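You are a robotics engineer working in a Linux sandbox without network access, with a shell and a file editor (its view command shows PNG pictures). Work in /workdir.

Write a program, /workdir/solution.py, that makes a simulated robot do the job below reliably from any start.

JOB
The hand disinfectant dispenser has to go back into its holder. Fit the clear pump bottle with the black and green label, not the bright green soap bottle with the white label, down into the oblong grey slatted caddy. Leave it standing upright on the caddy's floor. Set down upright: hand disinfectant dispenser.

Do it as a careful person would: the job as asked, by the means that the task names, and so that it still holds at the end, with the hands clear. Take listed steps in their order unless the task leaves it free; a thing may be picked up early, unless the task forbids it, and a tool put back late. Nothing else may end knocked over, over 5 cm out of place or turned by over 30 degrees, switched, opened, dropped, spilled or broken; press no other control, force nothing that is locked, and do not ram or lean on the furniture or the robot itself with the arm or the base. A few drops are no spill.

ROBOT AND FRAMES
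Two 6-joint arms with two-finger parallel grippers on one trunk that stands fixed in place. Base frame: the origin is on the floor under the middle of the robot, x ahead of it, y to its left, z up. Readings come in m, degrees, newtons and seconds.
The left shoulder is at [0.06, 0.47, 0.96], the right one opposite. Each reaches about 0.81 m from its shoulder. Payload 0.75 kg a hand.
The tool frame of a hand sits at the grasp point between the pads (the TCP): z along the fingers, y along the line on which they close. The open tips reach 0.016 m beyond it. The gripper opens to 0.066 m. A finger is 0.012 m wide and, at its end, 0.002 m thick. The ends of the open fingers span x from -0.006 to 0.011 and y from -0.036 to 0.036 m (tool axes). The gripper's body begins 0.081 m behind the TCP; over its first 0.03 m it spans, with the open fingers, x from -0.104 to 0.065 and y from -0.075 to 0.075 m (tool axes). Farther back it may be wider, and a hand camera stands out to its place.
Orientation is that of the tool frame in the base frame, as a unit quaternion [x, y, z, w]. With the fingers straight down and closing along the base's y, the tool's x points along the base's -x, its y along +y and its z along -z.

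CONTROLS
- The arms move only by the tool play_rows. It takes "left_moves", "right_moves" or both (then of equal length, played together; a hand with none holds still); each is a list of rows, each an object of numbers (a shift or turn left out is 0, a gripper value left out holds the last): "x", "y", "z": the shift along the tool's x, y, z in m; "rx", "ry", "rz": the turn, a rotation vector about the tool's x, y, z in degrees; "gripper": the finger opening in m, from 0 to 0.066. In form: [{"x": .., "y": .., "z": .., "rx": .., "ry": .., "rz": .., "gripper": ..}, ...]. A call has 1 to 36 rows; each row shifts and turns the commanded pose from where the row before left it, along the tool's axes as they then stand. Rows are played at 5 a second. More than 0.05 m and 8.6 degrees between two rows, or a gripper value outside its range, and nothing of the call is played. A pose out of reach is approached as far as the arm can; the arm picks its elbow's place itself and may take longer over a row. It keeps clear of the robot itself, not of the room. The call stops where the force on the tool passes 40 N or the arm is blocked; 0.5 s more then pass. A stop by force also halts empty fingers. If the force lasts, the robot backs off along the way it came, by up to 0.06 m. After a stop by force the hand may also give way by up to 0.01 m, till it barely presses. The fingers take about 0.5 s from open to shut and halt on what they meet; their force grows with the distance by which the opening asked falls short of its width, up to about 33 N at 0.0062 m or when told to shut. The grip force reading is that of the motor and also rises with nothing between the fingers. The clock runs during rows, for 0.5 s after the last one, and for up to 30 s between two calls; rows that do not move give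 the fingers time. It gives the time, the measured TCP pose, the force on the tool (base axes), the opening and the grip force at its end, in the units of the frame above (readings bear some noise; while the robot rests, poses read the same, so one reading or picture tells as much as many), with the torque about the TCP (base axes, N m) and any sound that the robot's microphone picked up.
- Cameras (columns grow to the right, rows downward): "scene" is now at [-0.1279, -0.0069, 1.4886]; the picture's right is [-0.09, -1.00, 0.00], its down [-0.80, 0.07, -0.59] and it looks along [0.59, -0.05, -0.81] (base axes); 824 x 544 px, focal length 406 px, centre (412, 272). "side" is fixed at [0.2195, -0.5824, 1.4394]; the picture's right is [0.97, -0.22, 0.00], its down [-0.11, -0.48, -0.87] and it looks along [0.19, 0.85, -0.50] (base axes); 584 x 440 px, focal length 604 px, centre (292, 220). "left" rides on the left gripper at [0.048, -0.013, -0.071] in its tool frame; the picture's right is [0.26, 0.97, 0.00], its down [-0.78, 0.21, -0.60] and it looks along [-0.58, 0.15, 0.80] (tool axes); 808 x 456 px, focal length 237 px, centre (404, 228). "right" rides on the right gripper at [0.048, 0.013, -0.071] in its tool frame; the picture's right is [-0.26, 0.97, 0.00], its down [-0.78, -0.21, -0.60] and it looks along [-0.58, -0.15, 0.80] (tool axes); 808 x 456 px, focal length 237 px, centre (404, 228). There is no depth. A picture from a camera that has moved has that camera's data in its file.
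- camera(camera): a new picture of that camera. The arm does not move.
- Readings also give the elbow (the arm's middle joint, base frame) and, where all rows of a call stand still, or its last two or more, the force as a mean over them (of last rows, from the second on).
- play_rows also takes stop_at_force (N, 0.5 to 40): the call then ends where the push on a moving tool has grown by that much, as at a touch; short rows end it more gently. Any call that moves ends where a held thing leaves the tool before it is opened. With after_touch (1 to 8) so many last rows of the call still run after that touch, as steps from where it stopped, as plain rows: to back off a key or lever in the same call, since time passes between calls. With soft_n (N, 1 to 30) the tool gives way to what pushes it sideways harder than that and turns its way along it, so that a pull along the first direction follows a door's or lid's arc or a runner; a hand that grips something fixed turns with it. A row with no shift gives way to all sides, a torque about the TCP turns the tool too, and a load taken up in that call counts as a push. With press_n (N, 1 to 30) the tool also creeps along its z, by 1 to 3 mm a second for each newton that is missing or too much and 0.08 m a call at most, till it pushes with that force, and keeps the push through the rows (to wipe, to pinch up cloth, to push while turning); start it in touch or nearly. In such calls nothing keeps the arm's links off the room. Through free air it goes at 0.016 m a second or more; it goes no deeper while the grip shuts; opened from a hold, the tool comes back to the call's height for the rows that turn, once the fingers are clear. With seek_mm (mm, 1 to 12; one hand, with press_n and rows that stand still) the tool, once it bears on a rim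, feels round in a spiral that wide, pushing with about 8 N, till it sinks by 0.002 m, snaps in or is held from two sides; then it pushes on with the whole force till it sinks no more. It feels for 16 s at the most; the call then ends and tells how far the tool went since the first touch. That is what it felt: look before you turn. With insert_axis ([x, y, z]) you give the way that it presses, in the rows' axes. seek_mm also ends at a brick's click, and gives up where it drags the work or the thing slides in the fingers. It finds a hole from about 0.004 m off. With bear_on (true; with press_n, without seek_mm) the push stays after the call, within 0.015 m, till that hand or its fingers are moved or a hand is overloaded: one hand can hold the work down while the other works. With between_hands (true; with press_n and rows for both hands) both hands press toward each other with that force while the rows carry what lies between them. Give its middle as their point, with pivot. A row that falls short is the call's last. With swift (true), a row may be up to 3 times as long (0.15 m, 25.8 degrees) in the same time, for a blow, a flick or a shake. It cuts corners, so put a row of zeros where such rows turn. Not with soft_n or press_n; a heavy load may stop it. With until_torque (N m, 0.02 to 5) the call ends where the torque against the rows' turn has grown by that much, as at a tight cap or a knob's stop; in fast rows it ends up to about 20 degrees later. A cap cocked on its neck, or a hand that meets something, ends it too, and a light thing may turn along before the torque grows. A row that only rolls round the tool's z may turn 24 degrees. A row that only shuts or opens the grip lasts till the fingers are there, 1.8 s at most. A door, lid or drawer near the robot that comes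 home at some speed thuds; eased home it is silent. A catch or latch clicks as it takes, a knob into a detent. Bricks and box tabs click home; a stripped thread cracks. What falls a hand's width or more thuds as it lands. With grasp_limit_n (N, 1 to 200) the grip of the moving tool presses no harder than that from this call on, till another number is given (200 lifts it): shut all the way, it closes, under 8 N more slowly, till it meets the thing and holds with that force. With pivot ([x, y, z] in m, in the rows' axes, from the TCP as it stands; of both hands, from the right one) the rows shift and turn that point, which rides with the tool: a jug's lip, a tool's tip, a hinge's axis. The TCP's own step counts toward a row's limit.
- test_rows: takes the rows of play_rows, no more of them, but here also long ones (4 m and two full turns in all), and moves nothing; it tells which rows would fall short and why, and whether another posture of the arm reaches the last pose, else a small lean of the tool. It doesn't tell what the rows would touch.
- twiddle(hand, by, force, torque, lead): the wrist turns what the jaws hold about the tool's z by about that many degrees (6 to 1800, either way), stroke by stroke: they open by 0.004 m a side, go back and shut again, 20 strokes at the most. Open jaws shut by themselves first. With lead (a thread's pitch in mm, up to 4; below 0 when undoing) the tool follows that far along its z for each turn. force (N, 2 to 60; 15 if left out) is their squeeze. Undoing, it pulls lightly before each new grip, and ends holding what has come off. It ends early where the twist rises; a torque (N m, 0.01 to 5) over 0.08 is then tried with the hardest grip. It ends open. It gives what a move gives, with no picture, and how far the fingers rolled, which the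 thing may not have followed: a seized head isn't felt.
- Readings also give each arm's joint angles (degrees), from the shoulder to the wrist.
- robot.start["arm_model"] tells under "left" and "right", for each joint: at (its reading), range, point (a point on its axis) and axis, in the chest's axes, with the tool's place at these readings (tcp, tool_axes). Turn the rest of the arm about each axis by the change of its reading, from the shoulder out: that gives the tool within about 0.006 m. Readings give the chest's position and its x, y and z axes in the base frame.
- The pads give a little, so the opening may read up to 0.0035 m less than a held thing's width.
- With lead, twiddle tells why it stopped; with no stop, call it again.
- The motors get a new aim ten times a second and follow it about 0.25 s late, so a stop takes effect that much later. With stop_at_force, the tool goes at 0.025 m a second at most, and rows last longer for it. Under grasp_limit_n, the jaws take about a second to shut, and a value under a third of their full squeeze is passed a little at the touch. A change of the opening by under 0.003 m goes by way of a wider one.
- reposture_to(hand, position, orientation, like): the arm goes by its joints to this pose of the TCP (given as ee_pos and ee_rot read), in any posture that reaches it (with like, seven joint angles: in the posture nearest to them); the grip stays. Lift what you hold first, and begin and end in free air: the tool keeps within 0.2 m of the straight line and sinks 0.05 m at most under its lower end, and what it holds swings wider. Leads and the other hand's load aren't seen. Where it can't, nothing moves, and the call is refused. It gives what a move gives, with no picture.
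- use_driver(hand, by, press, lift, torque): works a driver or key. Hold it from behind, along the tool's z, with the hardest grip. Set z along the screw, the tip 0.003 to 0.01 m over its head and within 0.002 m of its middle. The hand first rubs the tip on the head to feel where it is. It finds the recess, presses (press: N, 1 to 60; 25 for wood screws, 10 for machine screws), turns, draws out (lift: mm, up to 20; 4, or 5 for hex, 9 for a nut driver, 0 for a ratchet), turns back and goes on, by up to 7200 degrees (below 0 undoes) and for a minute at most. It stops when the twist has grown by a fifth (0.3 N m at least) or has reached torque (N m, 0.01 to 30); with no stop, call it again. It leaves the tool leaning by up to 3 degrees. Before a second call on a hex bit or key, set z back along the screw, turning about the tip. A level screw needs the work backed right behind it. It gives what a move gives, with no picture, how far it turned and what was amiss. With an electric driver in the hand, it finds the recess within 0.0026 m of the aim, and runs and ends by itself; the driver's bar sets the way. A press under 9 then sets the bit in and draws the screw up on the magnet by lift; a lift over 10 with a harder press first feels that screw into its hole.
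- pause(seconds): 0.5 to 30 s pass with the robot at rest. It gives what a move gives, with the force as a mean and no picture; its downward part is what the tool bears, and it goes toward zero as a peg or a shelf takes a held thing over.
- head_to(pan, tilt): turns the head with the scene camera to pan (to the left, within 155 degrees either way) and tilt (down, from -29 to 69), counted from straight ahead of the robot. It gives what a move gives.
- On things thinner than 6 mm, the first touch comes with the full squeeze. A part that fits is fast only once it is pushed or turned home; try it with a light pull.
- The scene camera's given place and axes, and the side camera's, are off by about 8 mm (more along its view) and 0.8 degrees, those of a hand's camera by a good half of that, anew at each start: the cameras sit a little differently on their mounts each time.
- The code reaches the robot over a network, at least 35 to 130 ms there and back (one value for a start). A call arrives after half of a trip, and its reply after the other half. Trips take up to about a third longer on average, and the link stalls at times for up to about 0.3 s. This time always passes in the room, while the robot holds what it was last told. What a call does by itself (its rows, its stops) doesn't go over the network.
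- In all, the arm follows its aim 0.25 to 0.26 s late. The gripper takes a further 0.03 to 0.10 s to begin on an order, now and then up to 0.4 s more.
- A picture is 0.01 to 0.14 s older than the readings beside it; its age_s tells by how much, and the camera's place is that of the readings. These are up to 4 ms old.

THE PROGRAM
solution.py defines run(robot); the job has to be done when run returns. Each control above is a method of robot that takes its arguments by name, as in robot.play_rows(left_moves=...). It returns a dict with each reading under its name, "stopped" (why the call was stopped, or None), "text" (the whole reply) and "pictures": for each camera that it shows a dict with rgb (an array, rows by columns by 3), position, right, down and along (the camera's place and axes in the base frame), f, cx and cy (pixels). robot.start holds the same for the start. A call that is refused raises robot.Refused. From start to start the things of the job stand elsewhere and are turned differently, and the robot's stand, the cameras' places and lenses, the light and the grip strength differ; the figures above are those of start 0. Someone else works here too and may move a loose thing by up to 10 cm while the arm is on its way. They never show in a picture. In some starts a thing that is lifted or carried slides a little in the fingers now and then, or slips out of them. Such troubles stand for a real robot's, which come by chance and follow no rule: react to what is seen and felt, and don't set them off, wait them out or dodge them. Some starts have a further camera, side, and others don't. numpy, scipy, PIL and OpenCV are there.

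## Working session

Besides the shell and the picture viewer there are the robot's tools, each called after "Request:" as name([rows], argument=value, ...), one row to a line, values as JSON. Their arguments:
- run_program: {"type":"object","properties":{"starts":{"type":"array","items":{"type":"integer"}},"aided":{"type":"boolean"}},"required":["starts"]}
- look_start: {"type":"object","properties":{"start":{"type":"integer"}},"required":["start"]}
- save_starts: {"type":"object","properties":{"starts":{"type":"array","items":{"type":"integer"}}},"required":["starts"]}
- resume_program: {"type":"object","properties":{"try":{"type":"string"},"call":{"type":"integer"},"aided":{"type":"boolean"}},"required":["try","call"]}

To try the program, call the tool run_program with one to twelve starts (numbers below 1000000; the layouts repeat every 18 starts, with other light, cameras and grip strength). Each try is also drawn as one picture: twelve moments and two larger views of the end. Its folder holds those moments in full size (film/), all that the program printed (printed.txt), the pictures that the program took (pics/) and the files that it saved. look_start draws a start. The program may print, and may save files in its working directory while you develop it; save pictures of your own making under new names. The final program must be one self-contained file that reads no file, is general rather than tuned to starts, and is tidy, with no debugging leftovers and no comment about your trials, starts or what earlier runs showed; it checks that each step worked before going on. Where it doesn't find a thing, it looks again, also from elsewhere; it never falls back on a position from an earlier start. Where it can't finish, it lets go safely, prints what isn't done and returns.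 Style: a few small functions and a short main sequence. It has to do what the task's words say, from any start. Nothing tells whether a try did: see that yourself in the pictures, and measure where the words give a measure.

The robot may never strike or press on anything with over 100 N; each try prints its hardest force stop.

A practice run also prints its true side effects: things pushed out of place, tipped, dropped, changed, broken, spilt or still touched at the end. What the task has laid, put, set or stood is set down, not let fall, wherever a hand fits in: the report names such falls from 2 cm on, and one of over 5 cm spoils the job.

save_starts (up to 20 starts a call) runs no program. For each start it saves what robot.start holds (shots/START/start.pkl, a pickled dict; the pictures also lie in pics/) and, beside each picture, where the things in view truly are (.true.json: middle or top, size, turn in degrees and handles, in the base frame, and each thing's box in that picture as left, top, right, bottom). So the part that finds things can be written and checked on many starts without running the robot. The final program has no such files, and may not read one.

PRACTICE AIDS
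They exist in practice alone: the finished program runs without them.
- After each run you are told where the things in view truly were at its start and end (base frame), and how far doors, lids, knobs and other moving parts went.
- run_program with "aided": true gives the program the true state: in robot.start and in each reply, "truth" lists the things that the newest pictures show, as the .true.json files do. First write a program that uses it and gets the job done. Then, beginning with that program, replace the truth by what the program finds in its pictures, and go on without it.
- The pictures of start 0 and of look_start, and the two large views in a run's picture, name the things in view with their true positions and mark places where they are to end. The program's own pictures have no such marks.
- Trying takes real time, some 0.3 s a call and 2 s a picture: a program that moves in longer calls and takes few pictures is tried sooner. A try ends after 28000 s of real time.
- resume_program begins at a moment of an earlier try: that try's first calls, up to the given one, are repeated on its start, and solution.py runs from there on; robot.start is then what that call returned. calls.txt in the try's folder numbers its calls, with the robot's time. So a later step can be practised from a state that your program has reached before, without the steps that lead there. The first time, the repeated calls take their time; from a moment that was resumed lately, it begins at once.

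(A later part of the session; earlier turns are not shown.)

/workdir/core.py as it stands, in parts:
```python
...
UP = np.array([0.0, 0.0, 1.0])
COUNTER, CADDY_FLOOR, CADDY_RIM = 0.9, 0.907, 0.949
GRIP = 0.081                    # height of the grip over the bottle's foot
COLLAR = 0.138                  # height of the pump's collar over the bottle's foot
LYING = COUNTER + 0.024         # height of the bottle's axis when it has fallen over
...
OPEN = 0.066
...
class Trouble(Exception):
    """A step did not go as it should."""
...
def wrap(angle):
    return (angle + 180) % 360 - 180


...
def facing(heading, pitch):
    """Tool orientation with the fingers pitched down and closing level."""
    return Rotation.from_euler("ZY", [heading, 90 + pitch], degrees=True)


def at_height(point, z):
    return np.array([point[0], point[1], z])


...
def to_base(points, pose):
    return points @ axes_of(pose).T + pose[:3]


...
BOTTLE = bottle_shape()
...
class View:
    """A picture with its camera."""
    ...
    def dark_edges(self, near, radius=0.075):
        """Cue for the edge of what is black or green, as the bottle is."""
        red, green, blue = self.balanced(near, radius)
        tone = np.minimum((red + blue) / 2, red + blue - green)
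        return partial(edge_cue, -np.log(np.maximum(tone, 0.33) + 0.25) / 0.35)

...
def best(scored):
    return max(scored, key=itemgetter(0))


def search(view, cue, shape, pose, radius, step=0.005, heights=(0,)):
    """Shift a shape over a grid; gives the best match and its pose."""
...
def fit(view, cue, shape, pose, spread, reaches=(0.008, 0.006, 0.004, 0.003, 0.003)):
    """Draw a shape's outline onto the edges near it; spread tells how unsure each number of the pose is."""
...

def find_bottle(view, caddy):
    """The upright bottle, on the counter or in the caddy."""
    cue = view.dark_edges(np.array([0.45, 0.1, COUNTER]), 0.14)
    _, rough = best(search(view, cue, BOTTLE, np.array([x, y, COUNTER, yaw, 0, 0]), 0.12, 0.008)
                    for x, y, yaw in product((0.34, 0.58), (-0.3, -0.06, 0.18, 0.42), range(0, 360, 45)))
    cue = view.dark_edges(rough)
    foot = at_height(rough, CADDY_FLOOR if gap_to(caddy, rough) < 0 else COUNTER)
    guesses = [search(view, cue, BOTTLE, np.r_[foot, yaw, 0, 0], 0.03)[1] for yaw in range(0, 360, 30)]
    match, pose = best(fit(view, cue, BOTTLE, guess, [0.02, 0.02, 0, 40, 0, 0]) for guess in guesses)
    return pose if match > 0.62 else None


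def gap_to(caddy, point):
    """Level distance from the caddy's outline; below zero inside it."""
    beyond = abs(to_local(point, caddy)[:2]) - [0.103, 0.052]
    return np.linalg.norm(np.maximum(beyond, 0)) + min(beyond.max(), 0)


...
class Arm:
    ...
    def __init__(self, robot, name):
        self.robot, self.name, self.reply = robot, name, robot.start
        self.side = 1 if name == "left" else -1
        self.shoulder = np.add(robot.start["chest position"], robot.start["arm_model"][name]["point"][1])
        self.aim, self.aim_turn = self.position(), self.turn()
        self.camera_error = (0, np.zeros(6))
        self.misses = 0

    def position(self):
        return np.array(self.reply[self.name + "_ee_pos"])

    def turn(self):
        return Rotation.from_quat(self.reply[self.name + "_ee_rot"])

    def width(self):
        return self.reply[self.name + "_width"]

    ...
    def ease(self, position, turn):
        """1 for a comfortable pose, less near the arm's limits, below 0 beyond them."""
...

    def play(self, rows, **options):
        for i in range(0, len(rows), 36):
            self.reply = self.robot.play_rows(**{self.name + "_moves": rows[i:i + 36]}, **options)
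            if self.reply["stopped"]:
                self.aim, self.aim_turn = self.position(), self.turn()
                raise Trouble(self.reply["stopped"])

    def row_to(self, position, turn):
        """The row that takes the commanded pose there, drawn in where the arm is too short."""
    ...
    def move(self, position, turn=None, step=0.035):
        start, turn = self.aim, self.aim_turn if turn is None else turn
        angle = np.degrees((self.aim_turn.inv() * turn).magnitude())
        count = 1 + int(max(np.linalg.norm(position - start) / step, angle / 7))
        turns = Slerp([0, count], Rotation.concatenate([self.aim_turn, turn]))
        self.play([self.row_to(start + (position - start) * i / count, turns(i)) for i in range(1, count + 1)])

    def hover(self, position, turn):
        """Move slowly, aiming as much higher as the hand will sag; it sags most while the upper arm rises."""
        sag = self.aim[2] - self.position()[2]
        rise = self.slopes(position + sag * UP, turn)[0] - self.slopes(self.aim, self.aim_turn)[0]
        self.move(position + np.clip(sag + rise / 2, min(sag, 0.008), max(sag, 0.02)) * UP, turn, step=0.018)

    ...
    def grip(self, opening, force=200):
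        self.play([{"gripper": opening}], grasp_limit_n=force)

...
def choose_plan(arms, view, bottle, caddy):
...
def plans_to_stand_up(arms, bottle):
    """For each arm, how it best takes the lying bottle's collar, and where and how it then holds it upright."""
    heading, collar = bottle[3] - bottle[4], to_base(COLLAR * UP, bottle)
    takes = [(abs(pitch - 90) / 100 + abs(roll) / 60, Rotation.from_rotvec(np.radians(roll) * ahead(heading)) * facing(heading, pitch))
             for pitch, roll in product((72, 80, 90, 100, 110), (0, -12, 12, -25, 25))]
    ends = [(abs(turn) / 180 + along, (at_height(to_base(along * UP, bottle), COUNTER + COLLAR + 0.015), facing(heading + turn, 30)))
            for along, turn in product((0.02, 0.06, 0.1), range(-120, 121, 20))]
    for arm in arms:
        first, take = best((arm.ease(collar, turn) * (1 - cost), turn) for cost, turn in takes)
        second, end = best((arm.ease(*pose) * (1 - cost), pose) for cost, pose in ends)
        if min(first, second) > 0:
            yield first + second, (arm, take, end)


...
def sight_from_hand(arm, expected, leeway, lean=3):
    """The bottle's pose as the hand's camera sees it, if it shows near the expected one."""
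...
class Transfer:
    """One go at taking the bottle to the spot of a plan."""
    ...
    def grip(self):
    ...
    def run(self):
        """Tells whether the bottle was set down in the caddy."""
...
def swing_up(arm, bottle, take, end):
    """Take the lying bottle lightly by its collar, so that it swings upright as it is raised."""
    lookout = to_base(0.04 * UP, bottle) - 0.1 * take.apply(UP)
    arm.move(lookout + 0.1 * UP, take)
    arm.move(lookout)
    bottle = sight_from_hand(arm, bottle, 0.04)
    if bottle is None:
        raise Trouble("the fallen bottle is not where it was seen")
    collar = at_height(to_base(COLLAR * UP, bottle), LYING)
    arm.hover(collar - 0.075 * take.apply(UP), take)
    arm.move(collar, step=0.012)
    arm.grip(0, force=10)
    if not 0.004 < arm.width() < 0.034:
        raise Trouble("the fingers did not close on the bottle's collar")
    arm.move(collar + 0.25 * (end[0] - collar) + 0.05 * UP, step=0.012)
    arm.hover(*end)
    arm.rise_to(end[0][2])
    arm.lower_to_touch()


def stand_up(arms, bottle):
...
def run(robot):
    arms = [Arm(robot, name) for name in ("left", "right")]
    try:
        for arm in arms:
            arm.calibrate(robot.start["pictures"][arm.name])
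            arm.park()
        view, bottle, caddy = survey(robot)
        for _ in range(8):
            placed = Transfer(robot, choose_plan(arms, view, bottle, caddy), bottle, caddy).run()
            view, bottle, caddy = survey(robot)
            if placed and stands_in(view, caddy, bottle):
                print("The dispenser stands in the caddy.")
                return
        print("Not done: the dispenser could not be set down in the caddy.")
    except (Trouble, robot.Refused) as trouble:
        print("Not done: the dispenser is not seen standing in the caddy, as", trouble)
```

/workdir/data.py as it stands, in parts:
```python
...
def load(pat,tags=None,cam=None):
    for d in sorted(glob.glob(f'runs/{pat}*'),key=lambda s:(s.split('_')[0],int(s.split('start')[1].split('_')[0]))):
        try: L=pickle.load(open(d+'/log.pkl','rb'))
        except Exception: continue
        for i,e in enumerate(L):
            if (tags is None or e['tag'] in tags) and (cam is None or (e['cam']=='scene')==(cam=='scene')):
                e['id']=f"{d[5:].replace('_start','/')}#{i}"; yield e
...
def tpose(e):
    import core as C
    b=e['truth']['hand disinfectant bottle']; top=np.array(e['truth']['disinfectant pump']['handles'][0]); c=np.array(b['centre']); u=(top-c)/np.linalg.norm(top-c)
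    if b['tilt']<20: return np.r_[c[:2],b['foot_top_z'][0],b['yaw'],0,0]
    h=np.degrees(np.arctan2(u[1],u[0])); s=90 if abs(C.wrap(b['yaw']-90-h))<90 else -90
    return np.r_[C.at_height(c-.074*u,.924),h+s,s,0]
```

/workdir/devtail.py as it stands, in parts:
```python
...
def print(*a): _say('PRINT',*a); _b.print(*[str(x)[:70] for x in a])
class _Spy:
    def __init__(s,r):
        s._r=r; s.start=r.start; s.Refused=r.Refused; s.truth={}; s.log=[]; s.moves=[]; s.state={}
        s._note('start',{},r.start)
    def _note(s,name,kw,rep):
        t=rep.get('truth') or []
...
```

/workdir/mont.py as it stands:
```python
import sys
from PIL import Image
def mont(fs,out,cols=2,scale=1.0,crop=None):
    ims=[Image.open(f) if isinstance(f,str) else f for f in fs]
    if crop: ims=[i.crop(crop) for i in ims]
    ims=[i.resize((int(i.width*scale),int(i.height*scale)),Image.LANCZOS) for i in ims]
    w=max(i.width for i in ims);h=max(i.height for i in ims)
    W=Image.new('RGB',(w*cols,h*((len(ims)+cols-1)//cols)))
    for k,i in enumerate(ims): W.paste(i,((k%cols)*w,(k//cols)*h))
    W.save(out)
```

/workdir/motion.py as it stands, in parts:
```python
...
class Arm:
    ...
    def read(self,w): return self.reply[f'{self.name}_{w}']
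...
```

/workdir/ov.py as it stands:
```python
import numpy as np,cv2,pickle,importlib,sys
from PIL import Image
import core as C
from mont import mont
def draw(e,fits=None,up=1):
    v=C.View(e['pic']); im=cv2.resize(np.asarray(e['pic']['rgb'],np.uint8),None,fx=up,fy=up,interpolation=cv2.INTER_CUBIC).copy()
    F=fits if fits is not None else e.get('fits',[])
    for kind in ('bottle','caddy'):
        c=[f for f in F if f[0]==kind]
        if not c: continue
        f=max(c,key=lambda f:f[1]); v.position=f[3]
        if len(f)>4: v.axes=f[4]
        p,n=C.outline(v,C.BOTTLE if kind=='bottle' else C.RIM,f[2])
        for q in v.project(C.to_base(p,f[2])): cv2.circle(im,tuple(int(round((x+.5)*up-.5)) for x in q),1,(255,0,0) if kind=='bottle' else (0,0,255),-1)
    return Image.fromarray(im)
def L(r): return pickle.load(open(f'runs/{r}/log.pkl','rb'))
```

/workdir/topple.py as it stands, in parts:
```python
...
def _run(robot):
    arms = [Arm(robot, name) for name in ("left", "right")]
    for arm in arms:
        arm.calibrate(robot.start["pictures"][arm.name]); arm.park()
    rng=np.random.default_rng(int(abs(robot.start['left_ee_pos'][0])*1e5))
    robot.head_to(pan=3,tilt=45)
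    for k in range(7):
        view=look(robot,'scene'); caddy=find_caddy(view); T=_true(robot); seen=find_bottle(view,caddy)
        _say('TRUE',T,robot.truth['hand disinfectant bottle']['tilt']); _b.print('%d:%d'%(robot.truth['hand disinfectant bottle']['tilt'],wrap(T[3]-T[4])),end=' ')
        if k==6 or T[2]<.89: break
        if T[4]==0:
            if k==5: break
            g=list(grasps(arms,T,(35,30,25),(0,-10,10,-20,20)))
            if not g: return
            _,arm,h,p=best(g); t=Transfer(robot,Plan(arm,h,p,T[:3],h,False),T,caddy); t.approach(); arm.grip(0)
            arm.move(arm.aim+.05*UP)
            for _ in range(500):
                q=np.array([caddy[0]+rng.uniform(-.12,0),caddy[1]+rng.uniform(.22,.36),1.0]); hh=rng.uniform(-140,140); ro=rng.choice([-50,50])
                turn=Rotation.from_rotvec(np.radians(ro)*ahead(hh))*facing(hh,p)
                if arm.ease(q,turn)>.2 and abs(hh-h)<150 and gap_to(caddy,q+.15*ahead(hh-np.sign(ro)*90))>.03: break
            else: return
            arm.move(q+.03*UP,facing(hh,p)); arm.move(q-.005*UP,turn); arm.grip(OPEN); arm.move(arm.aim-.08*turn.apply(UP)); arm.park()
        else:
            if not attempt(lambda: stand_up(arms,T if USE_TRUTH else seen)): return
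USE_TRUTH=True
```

View /workdir/pics/a.png

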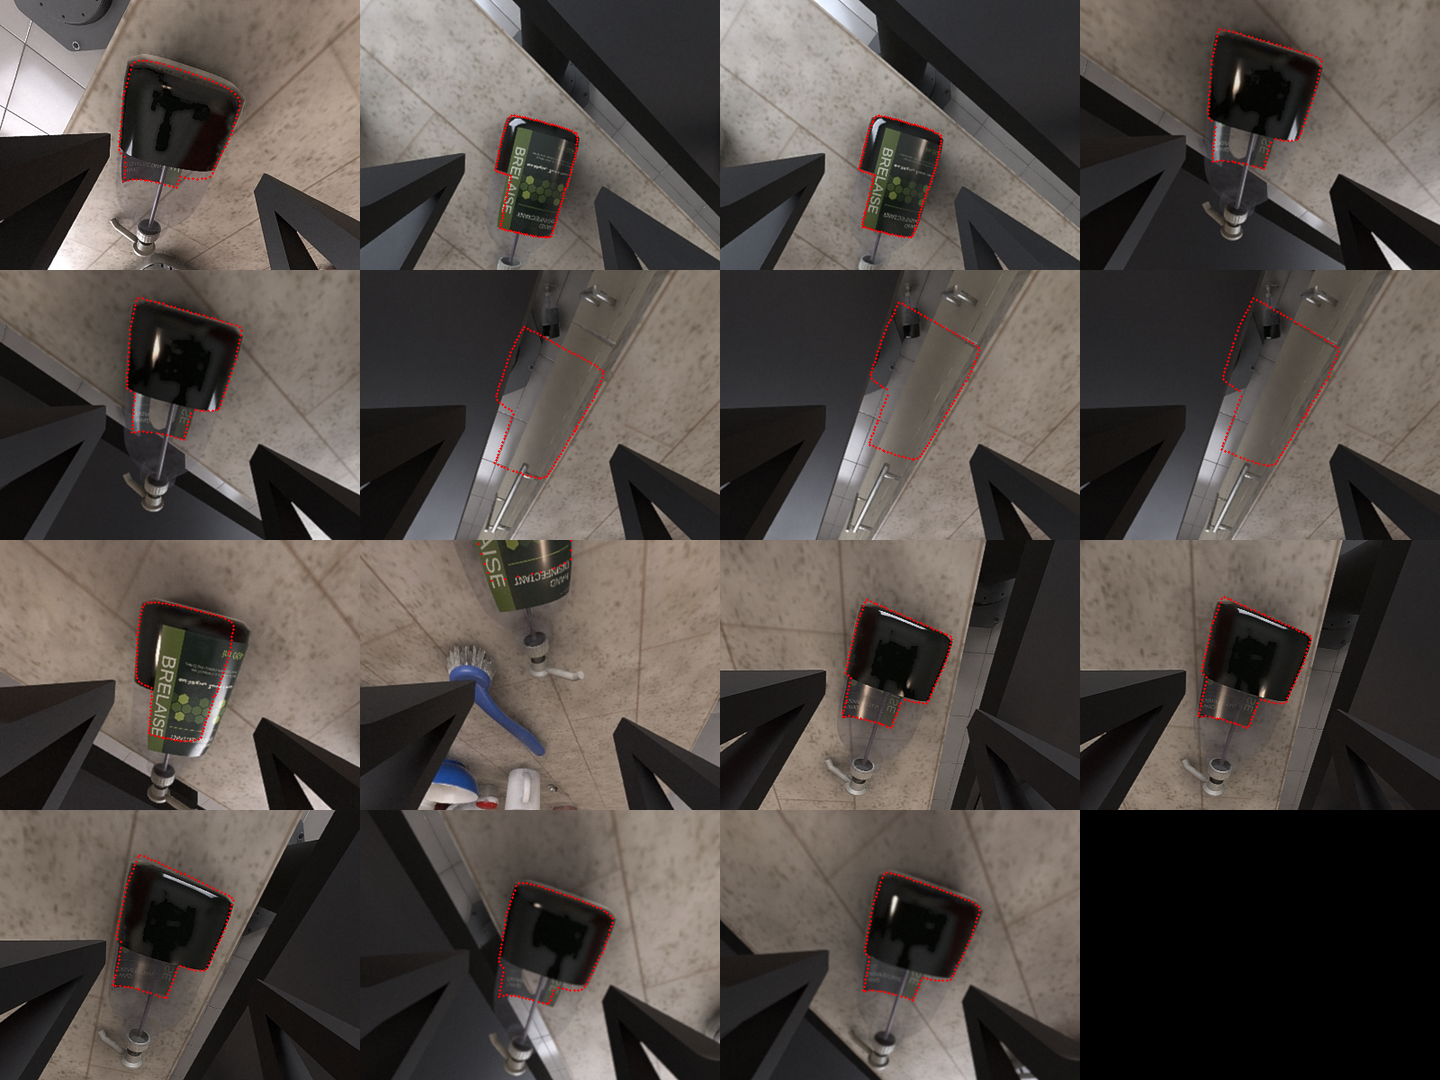

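```bash
cd /workdir && f(){ awk -v a=$2 -v b=$3 '($1+0>=a&&$1+0<=b)' runs/019_start$1/say.txt | sed 's/  */ /g' | cut -c1-100; echo; }; f 202 58 66; f 202 72 88; f 203 42 58; f 207 43 47; f 207 58 66; f 205 82 90; f 201 58 68; grep TRUE runs/019_start20[2357]/say.txt | grep -E ' (89|90)$' | sed 's/  */ /g'
```

```text
58 83.0s l swing_up [0.355 0.233 1.039] err [15. 9. 15.] F [17. -8. 3.] w 0.0661
59 PIC 14 left sight_from_hand true [0.371, 0.24, 0.924] -63.0 90 caddy [0.46, -0.03] -90.0
60 85.2s l swing_up [0.415 0.263 0.968] err [-16. -9. -16.] F [-16. 6. -2.] w 0.0661
61 87.1s l swing_up [0.4 0.25 0.917] err [-31. -22. -7.] F [ 5. 0. 11.] w 0.0661
62 88.3s l grip [0.4 0.25 0.916] err [-31. -22. -8.] F [-9. 6. 4.] w 0.0605
63 89.1s l let_go [0.4 0.25 0.916] err [-31. -22. 4.] F [10. 4. 26.] w 0.0605
64 90.4s l grip [0.4 0.25 0.917] err [-31. -22. 5.] F [-3. 1. -0.] w 0.0658
65 92.4s l rise_to [0.421 0.266 0.973] err [-10. -6. -21.] F [-15. 4. -5.] w 0.0661
66 93.7s l rise_to [0.43 0.271 0.999] err [ -1. -1. -22.] F [-18. 5. -5.] w 0.0661

72 104.1s l swing_up [0.383 0.259 1.137] err [46. 38. 13.] F [-18. 7. -12.] w 0.0661
73 105.3s l swing_up [0.352 0.229 1.04 ] err [14. 8. 16.] F [18. -8. 4.] w 0.0661
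74 PIC 16 left sight_from_hand true [0.369, 0.234, 0.924] -68.0 90 caddy [0.46, -0.03] -90.0
75 107.6s l swing_up [0.417 0.252 0.97 ] err [-15. -8. -13.] F [-16. 6. -2.] w 0.0661
76 109.2s l swing_up [0.402 0.239 0.92 ] err [-29. -21. -4.] F [3. 0. 6.] w 0.0661
77 113.8s l grip [0.401 0.238 0.917] err [-31. -22. -7.] F [-5. 3. 1.] w 0.0185
78 116.6s l swing_up [0.402 0.248 0.987] err [ -1. -0. -20.] F [ 3. -2. -8.] w 0.0157
79 119.0s l swing_up [0.351 0.231 1.092] err [32. 18. 19.] F [ 10. -13. 3.] w 0.0154
80 120.0s l lower_to_touch [0.346 0.231 1.083] err [27. 17. 20.] F [ 9. -14. 4.] w 0.0154
81 121.1s l lower_to_touch [0.343 0.229 1.076] err [24. 15. 23.] F [ 9. -11. 4.] w 0.0154
82 122.1s l lower_to_touch [0.339 0.227 1.067] err [20. 13. 24.] F [ 6. -11. 4.] w 0.0154
83 123.1s l lower_to_touch [0.336 0.225 1.061] err [17. 11. 28.] F [ 6. -7. 4.] w 0.0154
84 124.2s l lower_to_touch [0.333 0.223 1.056] err [14. 10. 33.] F [ 6. -10. 8.] w 0.0154
85 125.2s l lower_to_touch [0.332 0.222 1.056] err [13. 8. 43.] F [ 6. -9. 18.] w 0.0157
86 126.2s l let_go [0.34 0.228 1.074] err [21. 15. 22.] F [ -4. 3. -11.] w 0.015
87 128.3s l grip [0.34 0.228 1.074] err [21. 15. 22.] F [-2. 6. -3.] w 0.0661
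88 129.4s l let_go [0.312 0.217 1.082] err [25. 17. 34.] F [ 2. -0. -10.] w 0.0661

42 72.5s l swing_up [0.237 0.137 0.93 ] err [ 0. -1. 6.] F [ 0. -1. 6.] w 0.066
43 75.7s l grip [0.236 0.138 0.928] err [-0. -0. 4.] F [-1. 0. 3.] w 0.0335
44 78.2s l swing_up [0.242 0.142 0.996] err [ -1. 1. -11.] F [ 1. -3. -9.] w 0.0329
45 80.6s l swing_up [0.265 0.153 1.064] err [1. 1. 3.] F [-0. -1. 3.] w 0.0325
46 81.6s l lower_to_touch [0.262 0.154 1.055] err [-2. 2. 4.] F [2. 0. 4.] w 0.0325
47 82.6s l lower_to_touch [0.263 0.154 1.046] err [-1. 2. 5.] F [ 1. -0. 5.] w 0.0325
48 83.6s l lower_to_touch [0.263 0.153 1.037] err [-1. 1. 6.] F [ 2. -0. 6.] w 0.0325
49 84.6s l lower_to_touch [0.263 0.15 1.036] err [-1. -1. 15.] F [ 3. -1. 14.] w 0.0325
50 85.5s l let_go [0.263 0.151 1.036] err [-1. -1. 4.] F [-6. 1. -0.] w 0.0325
51 86.5s l grip [0.262 0.153 1.034] err [-2. 1. 2.] F [-7. 4. -2.] w 0.066
52 87.5s l let_go [0.284 0.177 1.031] err [-4. -0. 4.] F [-13. 4. -2.] w 0.066
53 88.7s l let_go [0.318 0.213 1.029] err [-3. -1. 3.] F [-12. 3. -2.] w 0.066
54 90.1s l park [0.325 0.216 1.14 ] err [ 4. 2. -10.] F [-0. -2. -8.] w 0.066
55 94.7s l park [0.329 0.552 1.194] err [-1. 2. -6.] F [-5. 0. -8.] w 0.066
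56 PIC 8 scene _run true [0.213, 0.195, 0.025] -149.0 89 caddy [0.46, -0.08] -90.0
57 99.5s l swing_up [0.217 0.18 1.126] err [0. 5. 2.] F [ -5. 11. -10.] w 0.066
58 100.7s l swing_up [0.218 0.177 1.028] err [1. 1. 4.] F [ 3. -5. 5.] w 0.066

43 PIC 10 left sight_from_hand true [0.33, 0.27, 0.925] 165.0 89 caddy [0.46, -0.13] -90.0
44 67.8s l swing_up [0.366 0.342 1.014] err [ 2. -0. -5.] F [14. -6. 4.] w 0.0661
45 70.0s l swing_up [0.367 0.343 0.93 ] err [2. 1. 6.] F [ 1. -0. 7.] w 0.0661
46 74.6s l grip [0.366 0.343 0.928] err [1. 1. 4.] F [ 4. -0. 5.] w 0.0003
47 76.3s l rise_to [0.364 0.343 0.985] err [ -1. 1. -10.] F [ 2. -1. -9.] w 0.0003

58 93.3s l swing_up [0.36 0.249 1.013] err [ 2. -1. -6.] F [ 13. -11. 4.] w 0.0661
59 95.4s l swing_up [0.359 0.251 0.931] err [1. 2. 7.] F [ 0. -0. 7.] w 0.0661
60 98.6s l grip [0.359 0.251 0.929] err [1. 1. 5.] F [-5. 4. 0.] w 0.0302
61 101.0s l swing_up [0.347 0.223 0.993] err [ 1. 4. -14.] F [ 3. -4. 6.] w 0.0157
62 101.8s l let_go [0.348 0.223 0.989] err [0. 1. 0.] F [ 3. -4. 6.] w 0.0006
63 103.0s l grip [0.348 0.223 0.987] err [ 1. 0. -1.] F [ 3. -2. 6.] w 0.0661
64 103.8s l rise_to [0.347 0.225 0.991] err [-1. 2. -9.] F [-6. 3. -7.] w 0.0661
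65 104.6s l rise_to [0.347 0.225 0.997] err [ -1. 2. -11.] F [-4. 2. -8.] w 0.0661
66 105.6s l let_go [0.34 0.193 1.012] err [ 0. 5. -2.] F [-11. 11. -6.] w 0.0661

82 122.1s l grip [0.408 0.263 0.991] err [ 4. 14. 10.] F [1. 4. 8.] w 0.0479
83 123.1s l _run [0.41 0.251 1.021] err [ 6. 2. -10.] F [ -0. 1. -10.] w 0.0479
84 124.9s l _run [0.482 0.256 1.029] err [ 3. 1. -1.] F [-10. 5. -3.] w 0.0479
85 127.0s l _run [0.485 0.262 1.002] err [6. 7. 7.] F [ 1. -2. 3.] w 0.0479
86 128.0s l grip [0.484 0.262 1.002] err [5. 7. 7.] F [-4. -0. 1.] w 0.0659
87 129.2s l _run [0.456 0.317 1.039] err [11. -3. 15.] F [14. -2. -0.] w 0.0659
88 130.6s l park [0.458 0.285 1.154] err [ 14. -36. 4.] F [-1. 0. -8.] w 0.0659
89 132.9s l park [0.355 0.492 1.275] err [ 25. -58. 75.] F [ 1. -0. -8.] w 0.0659
90 PIC 19 scene _run true [0.497, 0.291, 0.924] -11.0 90 caddy [0.51, -0.03] -90.0

58 90.8s l approach [0.385 0.326 1.143] err [ 0. -11. 17.] F [-12. 3. -10.] w 0.0659
59 PIC 11 left sight_from_hand true [0.402, 0.239, 0.974] -80.0 0 caddy [0.51, -0.13] -90.0
60 92.4s l approach [0.391 0.317 1.031] err [ 1. -1. 20.] F [ 1. -1. 6.] w 0.0659
61 PIC 12 left sight_from_hand true [0.402, 0.239, 0.974] -80.0 0 caddy [0.51, -0.13] -90.0
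62 93.3s l approach [0.399 0.295 1.009] err [ 1. 5. 16.] F [1. 1. 6.] w 0.0659
63 PIC 13 left sight_from_hand true [0.402, 0.239, 0.974] -80.0 0 caddy [0.51, -0.13] -90.0
64 95.0s l approach [0.406 0.248 0.988] err [-1. 6. 7.] F [-8. 4. 2.] w 0.0659
65 96.5s l grip [0.406 0.247 0.988] err [-0. 5. 7.] F [-7. 2. 1.] w 0.0473
66 97.5s l _run [0.409 0.242 1.021] err [ 2. -0. -10.] F [ 2. -1. -10.] w 0.0473
67 99.0s l _run [0.475 0.099 1.014] err [ 1. 2. -16.] F [-14. 9. -2.] w 0.0473
68 101.3s l _run [0.477 0.099 0.972] err [ 3. 2. -23.] F [ 9. -5. -4.] w 0.0473

runs/019_start202/say.txt:TRUE [ 0.305 0.207 0.924 -63.178 -90. 0. ] 90
runs/019_start202/say.txt:TRUE [ 0.301 0.206 0.924 -67.557 -90. 0. ] 90
runs/019_start203/say.txt:TRUE [ 0.353 0.198 0.924 -64.213 90. 0. ] 90
runs/019_start203/say.txt:TRUE [ 0.353 0.198 0.924 -62.403 90. 0. ] 90
runs/019_start203/say.txt:TRUE [ 0.209 0.215 0.924 -168.876 -90. 0. ] 89
runs/019_start203/say.txt:TRUE [ 0.209 0.215 0.924 -168.876 -90. 0. ] 89
runs/019_start203/say.txt:TRUE [ 0.209 0.215 0.924 -168.876 -90. 0. ] 89
runs/019_start203/say.txt:TRUE [ 0.209 0.215 0.924 -168.876 -90. 0. ] 89
runs/019_start205/say.txt:TRUE [ 0.455 0.269 0.924 -244.463 -90. 0. ] 90
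runs/019_start205/say.txt:TRUE [ 0.483 0.218 0.924 -10.513 -90. 0. ] 90
runs/019_start205/say.txt:TRUE [ 0.483 0.218 0.924 -10.513 -90. 0. ] 90
runs/019_start207/say.txt:TRUE [ 0.311 0.199 0.924 164.846 90. 0. ] 89
runs/019_start207/say.txt:TRUE [ 0.308 0.106 0.924 167.784 90. 0. ] 89
runs/019_start207/say.txt:TRUE [ 0.322 0.092 0.924 181.157 90. 0. ] 89
```

```bash
cd /workdir && cat > t22.py <<'E'
import pickle,glob,numpy as np
np.set_printoptions(suppress=True,linewidth=200,precision=0)
for d in sorted(glob.glob('runs/01*')+glob.glob('runs/00[678]*')):
    try: M=pickle.load(open(d+'/moves.pkl','rb'))
    except: continue
    J=np.array([m[6] for m in M]); err=np.array([np.linalg.norm((m[4]-m[2])[:2]) for m in M])
    if J[:,5].min()<15 or abs(J[:,[4,6]]).max()>150 or err.max()>.012: print(d[5:],'min bend',J[:,5].min(),'max roll',abs(J[:,4]).max(),abs(J[:,6]).max(),'err %d'%(1000*err.max()),M[err.argmax()][1],J[err.argmax()])
print(M[1][6],M[3][6])
E
python t22.py
```

```text
008_start34 min bend 8.8 max roll 76.1 81.4 err 4 centre_over_caddy [ 42.  44.   0.  44.  41.  46. -49.]
012_start50 min bend 13.3 max roll 74.0 119.0 err 7 carry_to [ 44.  39.   0.  51.  46.  51. -57.]
014_start203 min bend 12.9 max roll 79.3 116.9 err 6 let_go [ 37.  26.   0.  79.  61.  47. -80.]
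017_start201 min bend 22.0 max roll 96.7 113.6 err 216 approach [ 58. -14.   0. 109.  -9.  68.  79.]
019_start201 min bend 12.1 max roll 113.9 174.8 err 25 park [-13. -30.   0.  89.   2.  86. -14.]
019_start202 min bend 3.0 max roll 89.2 159.4 err 76 park [ 65.  -7.   0.  78. -36. 100.  80.]
019_start205 min bend 3.6 max roll 110.1 175.4 err 84 let_go [ 39.  20.   0.  69. -20.  99.  97.]
019_start207 min bend 13.9 max roll 96.5 143.1 err 7 swing_up [ 51.  12.   0.  62.  -0. 106. 129.]
019_start211 min bend 10.0 max roll 128.5 173.4 err 57 park [  3. -32.   0.  82. -11.  90.  -6.]
[-27.2, -29.8, 0.0, 97.5, 15.0, 81.7, -25.6] [-28.8, -31.3, 0.0, 99.0, 17.0, 81.6, -26.6]
```

```bash
cd /workdir && cat > t23.py <<'E'
from ov import *
from data import *
from itertools import product
from multiprocessing import Pool
def one(e):
    v=C.View(e['pic']); T=tpose(e)
    cue=v.dark_edges(np.array([.45,.1,.9]),.14)
    _,rough=C.best(C.search(v,cue,C.BOTTLE,np.array([x,y,.9,yaw,0,0]),.12,.008) for x,y,yaw in product((.34,.58),(-.3,-.06,.18,.42),range(0,360,45)))
    cue=v.dark_edges(rough); out=[]
    for z,lean in ((T[2] if T[4]==0 else .9,0),(.924,90),(.924,-90)):
        g=[C.search(v,cue,C.BOTTLE,np.r_[rough[:2],z,yaw,lean,0],.045) for yaw in range(0,360,20)]
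        out.append(C.best(C.fit(v,cue,C.BOTTLE,p,[.02,.02,0,40,0,0]) for _,p in C.nlargest(8,g,C.itemgetter(0))))
    k={0:0,90:1,-90:2}[int(T[4])]; p=out[k][1]
    return e['id'],k,C.wrap(T[3]-T[4]),[round(o[0],2) for o in out],((p-T)[:2]*1000).round(),C.wrap(p[3]-T[3]),np.linalg.norm(rough[:2]-T[:2])
E=[e for e in load('01[129]',['_run','survey'],'scene') if e['truth']['hand disinfectant bottle']['tilt'] in(0,89,90) and .9<e['truth']['hand disinfectant bottle']['centre'][2]<1]
with Pool(4) as P: R=P.map(one,E)
for r in R:
    if r[1]: print(r[0],r[1],'%d'%r[2],[float(x) for x in r[3]],r[4],'%d %.3f'%r[5:],'' if np.argmax(r[3])==r[1] else 'WRONG')
print('upright',np.percentile([[r[3][0],max(r[3][1:]),r[3][0]-max(r[3][1:])] for r in R if r[1]==0],[0,5,50,100],axis=0).T)
E
nproc; python t23.py
```

```text
2
019/201#4 1 -64 [0.6399999856948853, 0.9100000262260437, 0.5799999833106995] [-13.  -6.] 0 0.027 
019/202#13 2 26 [0.7099999785423279, 0.6899999976158142, 0.9200000166893005] [ -7. -10.] -1 0.012 
019/202#15 2 22 [0.8100000023841858, 0.6899999976158142, 0.9700000286102295] [-7. -8.] -1 0.008 
019/203#4 1 -154 [0.7799999713897705, 0.8199999928474426, 0.699999988079071] [6. 8.] 0 0.021 
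019/203#6 1 -152 [0.7900000214576721, 0.8199999928474426, 0.7099999785423279] [6. 9.] 0 0.021 
019/205#4 2 -154 [0.7099999785423279, 0.8399999737739563, 0.9200000166893005] [-12.   0.] 0 0.046 
019/205#19 2 79 [0.4699999988079071, 0.6600000262260437, 0.7599999904632568] [-10.   5.] 6 0.041 
019/205#21 2 79 [0.4699999988079071, 0.6600000262260437, 0.7099999785423279] [-9.  4.] 7 0.041 
019/207#9 1 74 [0.6100000143051147, 0.8399999737739563, 0.6499999761581421] [-6.  3.] 0 0.030 
019/207#11 1 77 [0.5899999737739563, 0.8100000023841858, 0.6399999856948853] [-8.  3.] 0 0.028 
019/207#13 1 91 [0.6899999976158142, 0.8600000143051147, 0.6100000143051147] [-8.  2.] 0 0.035 
019/211#4 1 -128 [0.6499999761581421, 0.7599999904632568, 0.7400000095367432] [  2. -11.] -3 0.030 
019/211#10 1 -138 [0.6499999761581421, 0.8899999856948853, 0.6800000071525574] [  6. -11.] -2 0.032 
upright [[ 0.75   0.791  0.93   1.   ]
 [ 0.46   0.49   0.66   0.92 ]
 [-0.13   0.06   0.255  0.4  ]]
```

```bash
cd /workdir && cat > t24.py <<'E'
import pickle,glob,numpy as np
from scipy.spatial.transform import Rotation as R
np.set_printoptions(suppress=True,linewidth=200,precision=0)
ang=lambda m:np.degrees((R.from_quat(m[3]).inv()*R.from_quat(m[5])).magnitude())
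for d in ('019_start202','019_start205','019_start211','019_start201'):
    M=pickle.load(open('runs/'+d+'/moves.pkl','rb'))
    i=next(i for i,m in enumerate(M) if ang(m)>4)
    N=[l.split()[0] for l in open('runs/'+d+'/say.txt') if ' err ' in l]
    for k in range(i-1,i+3): m=M[k]; print(d,N[k],m[0],m[1],(m[4]-m[2])*1000,'%.0f'%ang(m),np.array(m[6]))
A=[];E=[]
for d in glob.glob('runs/01[1-4]*'):
    M=pickle.load(open(d+'/moves.pkl','rb')); A+=[ang(m) for m in M]; E+=[1000*np.linalg.norm((m[4]-m[2])[:2]) for m in M]
print(np.percentile(A,[50,90,99,100]).round(1).tolist(),np.percentile(E,[50,90,99,100]))
E
python t24.py
```

```text
019_start202 16 left _run [-1. -1. -4.] 0 [ 28. -22.   0. 135.  57.  27. -71.]
019_start202 17 left _run [ 2. -0. 13.] 26 [ 39. -22.   0. 141.  10.   4. -39.]
019_start202 18 left grip [ 2. -1. 15.] 26 [ 39. -22.   0. 141.   9.   3. -38.]
019_start202 19 left _run [15.  7. 30.] 26 [ 39. -42.   0. 145.   2.  19. -30.]
019_start205 16 left _run [ 0.  1. -7.] 2 [ 45.  20.   0.  87. -50.  99. 117.]
019_start205 17 left _run [  1.   1. -12.] 5 [ 50.  14.   0. 112. -70.  79. 175.]
019_start205 18 left grip [  1.   1. -12.] 5 [ 50.  14.   0. 112. -70.  79. 175.]
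019_start205 19 left _run [  4.  -1. -13.] 5 [ 61.  13.   0. 108. -65.  90. 174.]
019_start211 91 left _run [-1.  6. -7.] 1 [ 64.  -3.   0. 117. -63.  38.  83.]
019_start211 92 left _run [-0. -0. -6.] 15 [  53.   -4.    0.  130. -127.   10.  173.]
019_start211 93 left grip [-0. -1. -4.] 16 [  53.   -4.    0.  130. -128.   10.  173.]
019_start211 94 left _run [-0. -9.  9.] 14 [ 56. -22.   0. 138. -73.  11. 120.]
019_start201 51 left _run [  0.   1. -19.] 3 [ 50.   9.   0. 104. -62.  52.  90.]
019_start201 52 left _run [  1.  -0. -11.] 8 [  42.    4.    0.  124. -114.   23.  175.]
019_start201 53 left grip [  1.  -0. -11.] 8 [  42.    4.    0.  124. -114.   23.  175.]
019_start201 54 left _run [ 4. -5. -3.] 8 [ 48. -12.   0. 133. -96.  26. 159.]
[0.9, 2.0, 3.0, 4.1] [ 2.  5.  7. 11.]
```

```bash
cd /workdir && python - <<'E'
s=open('t23.py').read()
s=s[:s.index('E=[e for')]+'''
E=[e for e in list(load('01[129]',['_run','survey'],'scene'))+list(load('00[68]',['survey'],'scene')) if e['truth']['hand disinfectant bottle']['tilt']==0 and .9<e['truth']['hand disinfectant bottle']['centre'][2]<1]
with Pool(2) as P: R=P.map(one,E)
print(len(R))
for e,r in sorted(zip(E,R),key=lambda x:x[1][3][0]-max(x[1][3][1:]))[:14]: print(r[0],'%d'%r[2],'%.2f %.2f %.2f'%tuple(r[3]),tpose(e)[2])
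'''
open('t25.py','w').write(s)
E
time python t25.py
```

```text
94
006/11#7 -88 0.71 0.89 0.83 0.907
006/5#6 -78 0.77 0.91 0.76 0.907
012/47#22 -93 0.75 0.88 0.85 0.907
006/14#6 -83 0.81 0.92 0.74 0.907
008/24#10 -88 0.91 0.90 0.80 0.907
012/53#13 -91 0.97 0.92 0.80 0.907
012/38#21 -89 0.91 0.85 0.79 0.907
019/202#4 -48 0.98 0.92 0.75 0.9
006/10#6 107 0.80 0.73 0.69 0.907
006/9#6 -97 0.95 0.87 0.78 0.907
012/40#7 -90 0.91 0.80 0.78 0.907
008/26#10 101 0.92 0.81 0.67 0.907
012/37#8 91 0.93 0.81 0.70 0.907
012/53#6 -88 0.98 0.86 0.85 0.9
real	1m30.191s
user	2m51.578s
sys	0m0.634s
```

```bash
cd /workdir && python - <<'E'
s=open('core.py').read()
def rep(a,b):
    global s
    assert s.count(a)==1,(a,s.count(a))
    s=s.replace(a,b)
a=s.index('def find_bottle'); b=s.index('def gap_to')
s=s[:a]+'''def fit_stance(view, near, height, lean):
    """The best match near a place for the bottle with a given lean, turned any way."""
    cue = view.dark_edges(near)
    guesses = [search(view, cue, BOTTLE, np.r_[near[:2], height, yaw, lean, 0], 0.045) for yaw in range(0, 360, 20)]
    return best(fit(view, cue, BOTTLE, guess, [0.02, 0.02, 0, 40, 0, 0]) for _, guess in nlargest(10, guesses, itemgetter(0)))


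def find_bottle(view, caddy):
    """The bottle, standing in the caddy or standing or lying on the counter."""
    cue = view.dark_edges(np.array([0.45, 0.1, COUNTER]), 0.14)
    _, rough = best(search(view, cue, BOTTLE, np.array([x, y, COUNTER, yaw, 0, 0]), 0.12, 0.008)
                    for x, y, yaw in product((0.34, 0.58), (-0.3, -0.06, 0.18, 0.42), range(0, 360, 45)))
    inside = gap_to(caddy, rough) < 0
    match, pose = fit_stance(view, rough, CADDY_FLOOR if inside else COUNTER, 0)
    if match < 0.86 and not inside:
        match, pose = best([(match, pose)] + [fit_stance(view, rough, LYING, lean) for lean in (90, -90)])
    return pose if match > 0.62 else None


'''+s[b:]
rep('COLLAR = 0.138 ','COLLAR = 0.134 ')
rep('''            if self.reply["stopped"]:
                self.aim, self.aim_turn = self.position(), self.turn()
                raise Trouble(self.reply["stopped"])
''','''            if self.reply["stopped"] or self.fell_short():
                self.aim, self.aim_turn = self.position(), self.turn()
            if self.reply["stopped"]:
                raise Trouble(self.reply["stopped"])
''')
rep('''    def play(self, rows''','''    def fell_short(self):
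        angle = np.degrees((self.aim_turn.inv() * self.turn()).magnitude())
        return angle > 7 or np.linalg.norm((self.position() - self.aim)[:2]) > 0.02

    def play(self, rows''')
rep('product((0.02, 0.06, 0.1), range(-120','product((0.01, 0.04), range(-120')
rep('''    lookout = to_base(0.04 * UP, bottle) - 0.1 * take.apply(UP)
    arm.move(lookout + 0.1 * UP, take)''','''    lookout = to_base(0.02 * UP, bottle) - 0.075 * take.apply(UP)
    arm.move(lookout + 0.12 * UP, take)''')
rep('''    bottle = sight_from_hand(arm, bottle, 0.04)''','''    bottle = sight_from_hand(arm, bottle, 0.04, lean=8)''')
rep('''    collar = at_height(to_base(COLLAR * UP, bottle), LYING)
''','''    collar = to_base(COLLAR * UP, bottle)
    collar[2] = max(LYING - 0.003, collar[2] - 0.015)
''')
rep('force=10)','force=12)')
rep('if not 0.004 < arm.width() < 0.034:','if not 0.012 < arm.width() < 0.044:')
rep('''            placed = Transfer(robot, choose_plan(arms, view, bottle, caddy), bottle, caddy).run()
''','''            if bottle[4]:
                placed = stand_up(arms, bottle)
            else:
                placed = Transfer(robot, choose_plan(arms, view, bottle, caddy), bottle, caddy).run()
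''')
open('core.py','w').write(s)
s=open('topple.py').read()
rep('USE_TRUTH=True','USE_TRUTH=False')
rep('rng.choice([-50,50])','rng.choice([-42,42])')
rep('arm.ease(q,turn)>.2','arm.ease(q,turn)>.6 and arm.ease(q,facing(hh,p))>.6')
rep('uniform(-.12,0)','uniform(-.1,0.02)')
rep("arm.move(q-.005*UP,turn); arm.grip(OPEN); arm.move(arm.aim-.08*turn.apply(UP))","arm.hover(q+.02*UP,turn); arm.play([{'gripper':OPEN},{},dict(arm.row_to(arm.aim-.045*turn.apply(UP),arm.aim_turn)),dict(arm.row_to(arm.aim-.045*turn.apply(UP),arm.aim_turn))])")
rep("1e5))","1e5)+1)")
open('topple.py','w').write(s)
E
cat core.py devtail.py > solution.py
```

```text
(no output)
```

Request:
run_program(starts=[208], aided=true)

```text
start 208: the program ran to its end; ended at 50 s after 41 calls; force stops 0; side effects: none; picture: runs/020_start208/film.png
truly, at the start (base frame, m): hand disinfectant bottle middle [0.432, 0.161, 0.974], turned 121.0 degrees; sink caddy top [0.46, -0.08, 0.907], turned -90.0 degrees; disinfectant pump middle [0.44, 0.157, 1.065], slid to -0.0 (shut 0.0, open 0.009); sink caddy middle [0.46, -0.08, 0.926], turned -90.0 degrees; steel wool tuft middle [0.458, -0.145, 0.915], turned -90.0 degrees; drip tray middle [0.46, -0.08, 0.908], turned -90.0 degrees; dish brush middle [0.54, 0.42, 0.92], turned -90.0 degrees; store cupboard drawer middle [0.55, -0.092, 0.777], slid to 0.0 (shut 0.0, open 0.595); dish cloth middle [0.711, 0.119, 0.914], its own corners [[0.672, 0.15, 0.901], [0.628, 0.075, 0.902], [0.794, 0.048, 0.901], [0.803, 0.218, 0.904]], 29% lying open
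truly, at the end (base frame, m): hand disinfectant bottle middle [0.457, -0.062, 0.981], turned 96.0 degrees; sink caddy top [0.46, -0.08, 0.907], turned -90.0 degrees; sink plug middle [0.36, -0.6, 0.913], turned -90.0 degrees; dish brush middle [0.54, 0.42, 0.92], turned -90.0 degrees; mug middle [0.61, 0.63, 0.947], turned -120.0 degrees; teaspoon middle [0.57, 0.79, 0.907], turned -80.0 degrees
truly, parts that move: disinfectant pump slides from 0 (shut) to 9 (open) mm: -0 at the start, -0 to -0 on the way, -0 at the end; store cupboard drawer slides from 0 (shut) to 595 (open) mm: 0 at the start, 0 to 0 on the way, 0 at the end; pan cupboard drawer slides from 0 (shut) to 595 (open) mm: 0 at the start, 0 to 0 on the way, 0 at the end
The dispenser stands in the caddy.
```

```bash
cd /workdir && python - <<'E'
import pickle
d=pickle.load(open('shots/0/start.pkl','rb'))
am={k:{'point':[list(map(float,p)) for p in v['point']]} for k,v in d['arm_model'].items() if k in('left','right')}
s=open('devtail.py').read()
s=s.replace("        s._note('start',{},r.start)\n","""        if r.start.get('time_s',0)>1:
            s.start=dict(r.start); s.start.setdefault('arm_model',%r)
            s.start['pictures']={c:r.camera(camera=c)['pictures'][c] for c in('left','right')}
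        s._note('start',{},r.start)
"""%am)
open('devtail.py','w').write(s)
E
cat core.py devtail.py > solution.py
```

```text
(no output)
```

Request:
resume_program(try="014_start208", call=27, aided=true)

```text
start 208: the program ran to its end; ended at 108 s after 59 calls; force stops 0; side effects: none; picture: runs/021_start208/film.png
truly, at the start (base frame, m): hand disinfectant bottle middle [0.432, 0.161, 0.974], turned 121.0 degrees; sink caddy top [0.46, -0.08, 0.907], turned -90.0 degrees; disinfectant pump middle [0.44, 0.157, 1.065], slid to -0.0 (shut 0.0, open 0.009); sink caddy middle [0.46, -0.08, 0.926], turned -90.0 degrees; steel wool tuft middle [0.458, -0.145, 0.915], turned -90.0 degrees; drip tray middle [0.46, -0.08, 0.908], turned -90.0 degrees; dish brush middle [0.54, 0.42, 0.92], turned -90.0 degrees; store cupboard drawer middle [0.55, -0.092, 0.777], slid to 0.0 (shut 0.0, open 0.595); dish cloth middle [0.711, 0.119, 0.914], its own corners [[0.672, 0.15, 0.901], [0.628, 0.075, 0.902], [0.794, 0.048, 0.901], [0.803, 0.218, 0.904]], 29% lying open
truly, at the end (base frame, m): hand disinfectant bottle middle [0.462, -0.06, 0.981], turned 92.0 degrees; sink caddy top [0.46, -0.08, 0.907], turned -90.0 degrees; sink plug middle [0.36, -0.6, 0.913], turned -90.0 degrees; dish brush middle [0.54, 0.42, 0.92], turned -90.0 degrees; mug middle [0.61, 0.63, 0.947], turned -120.0 degrees; teaspoon middle [0.57, 0.79, 0.907], turned -80.0 degrees
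truly, parts that move: disinfectant pump slides from 0 (shut) to 9 (open) mm: -0 at the start, -0 to -0 on the way, -0 at the end; store cupboard drawer slides from 0 (shut) to 595 (open) mm: 0 at the start, 0 to 0 on the way, 0 at the end; pan cupboard drawer slides from 0 (shut) to 595 (open) mm: 0 at the start, 0 to 0 on the way, 0 at the end; soap dispenser pump slides from 0 (shut) to 13 (open) mm: -0 at the start, -0 to -0 on the way, -0 at the end; spray bottle trigger turns from 0 (shut) to 20 (open) degrees: -0 at the start, -0 to -0 on the way, -0 at the end; washing-up liquid flip lid turns from 0 (shut) to 150 (open) degrees: -0 at the start, -0 to -0 on the way, -0 at the end
The dispenser stands in the caddy.
```

```bash
cd /workdir && cat core.py devtail.py topple.py > solution.py
```

```text
(no output)
```

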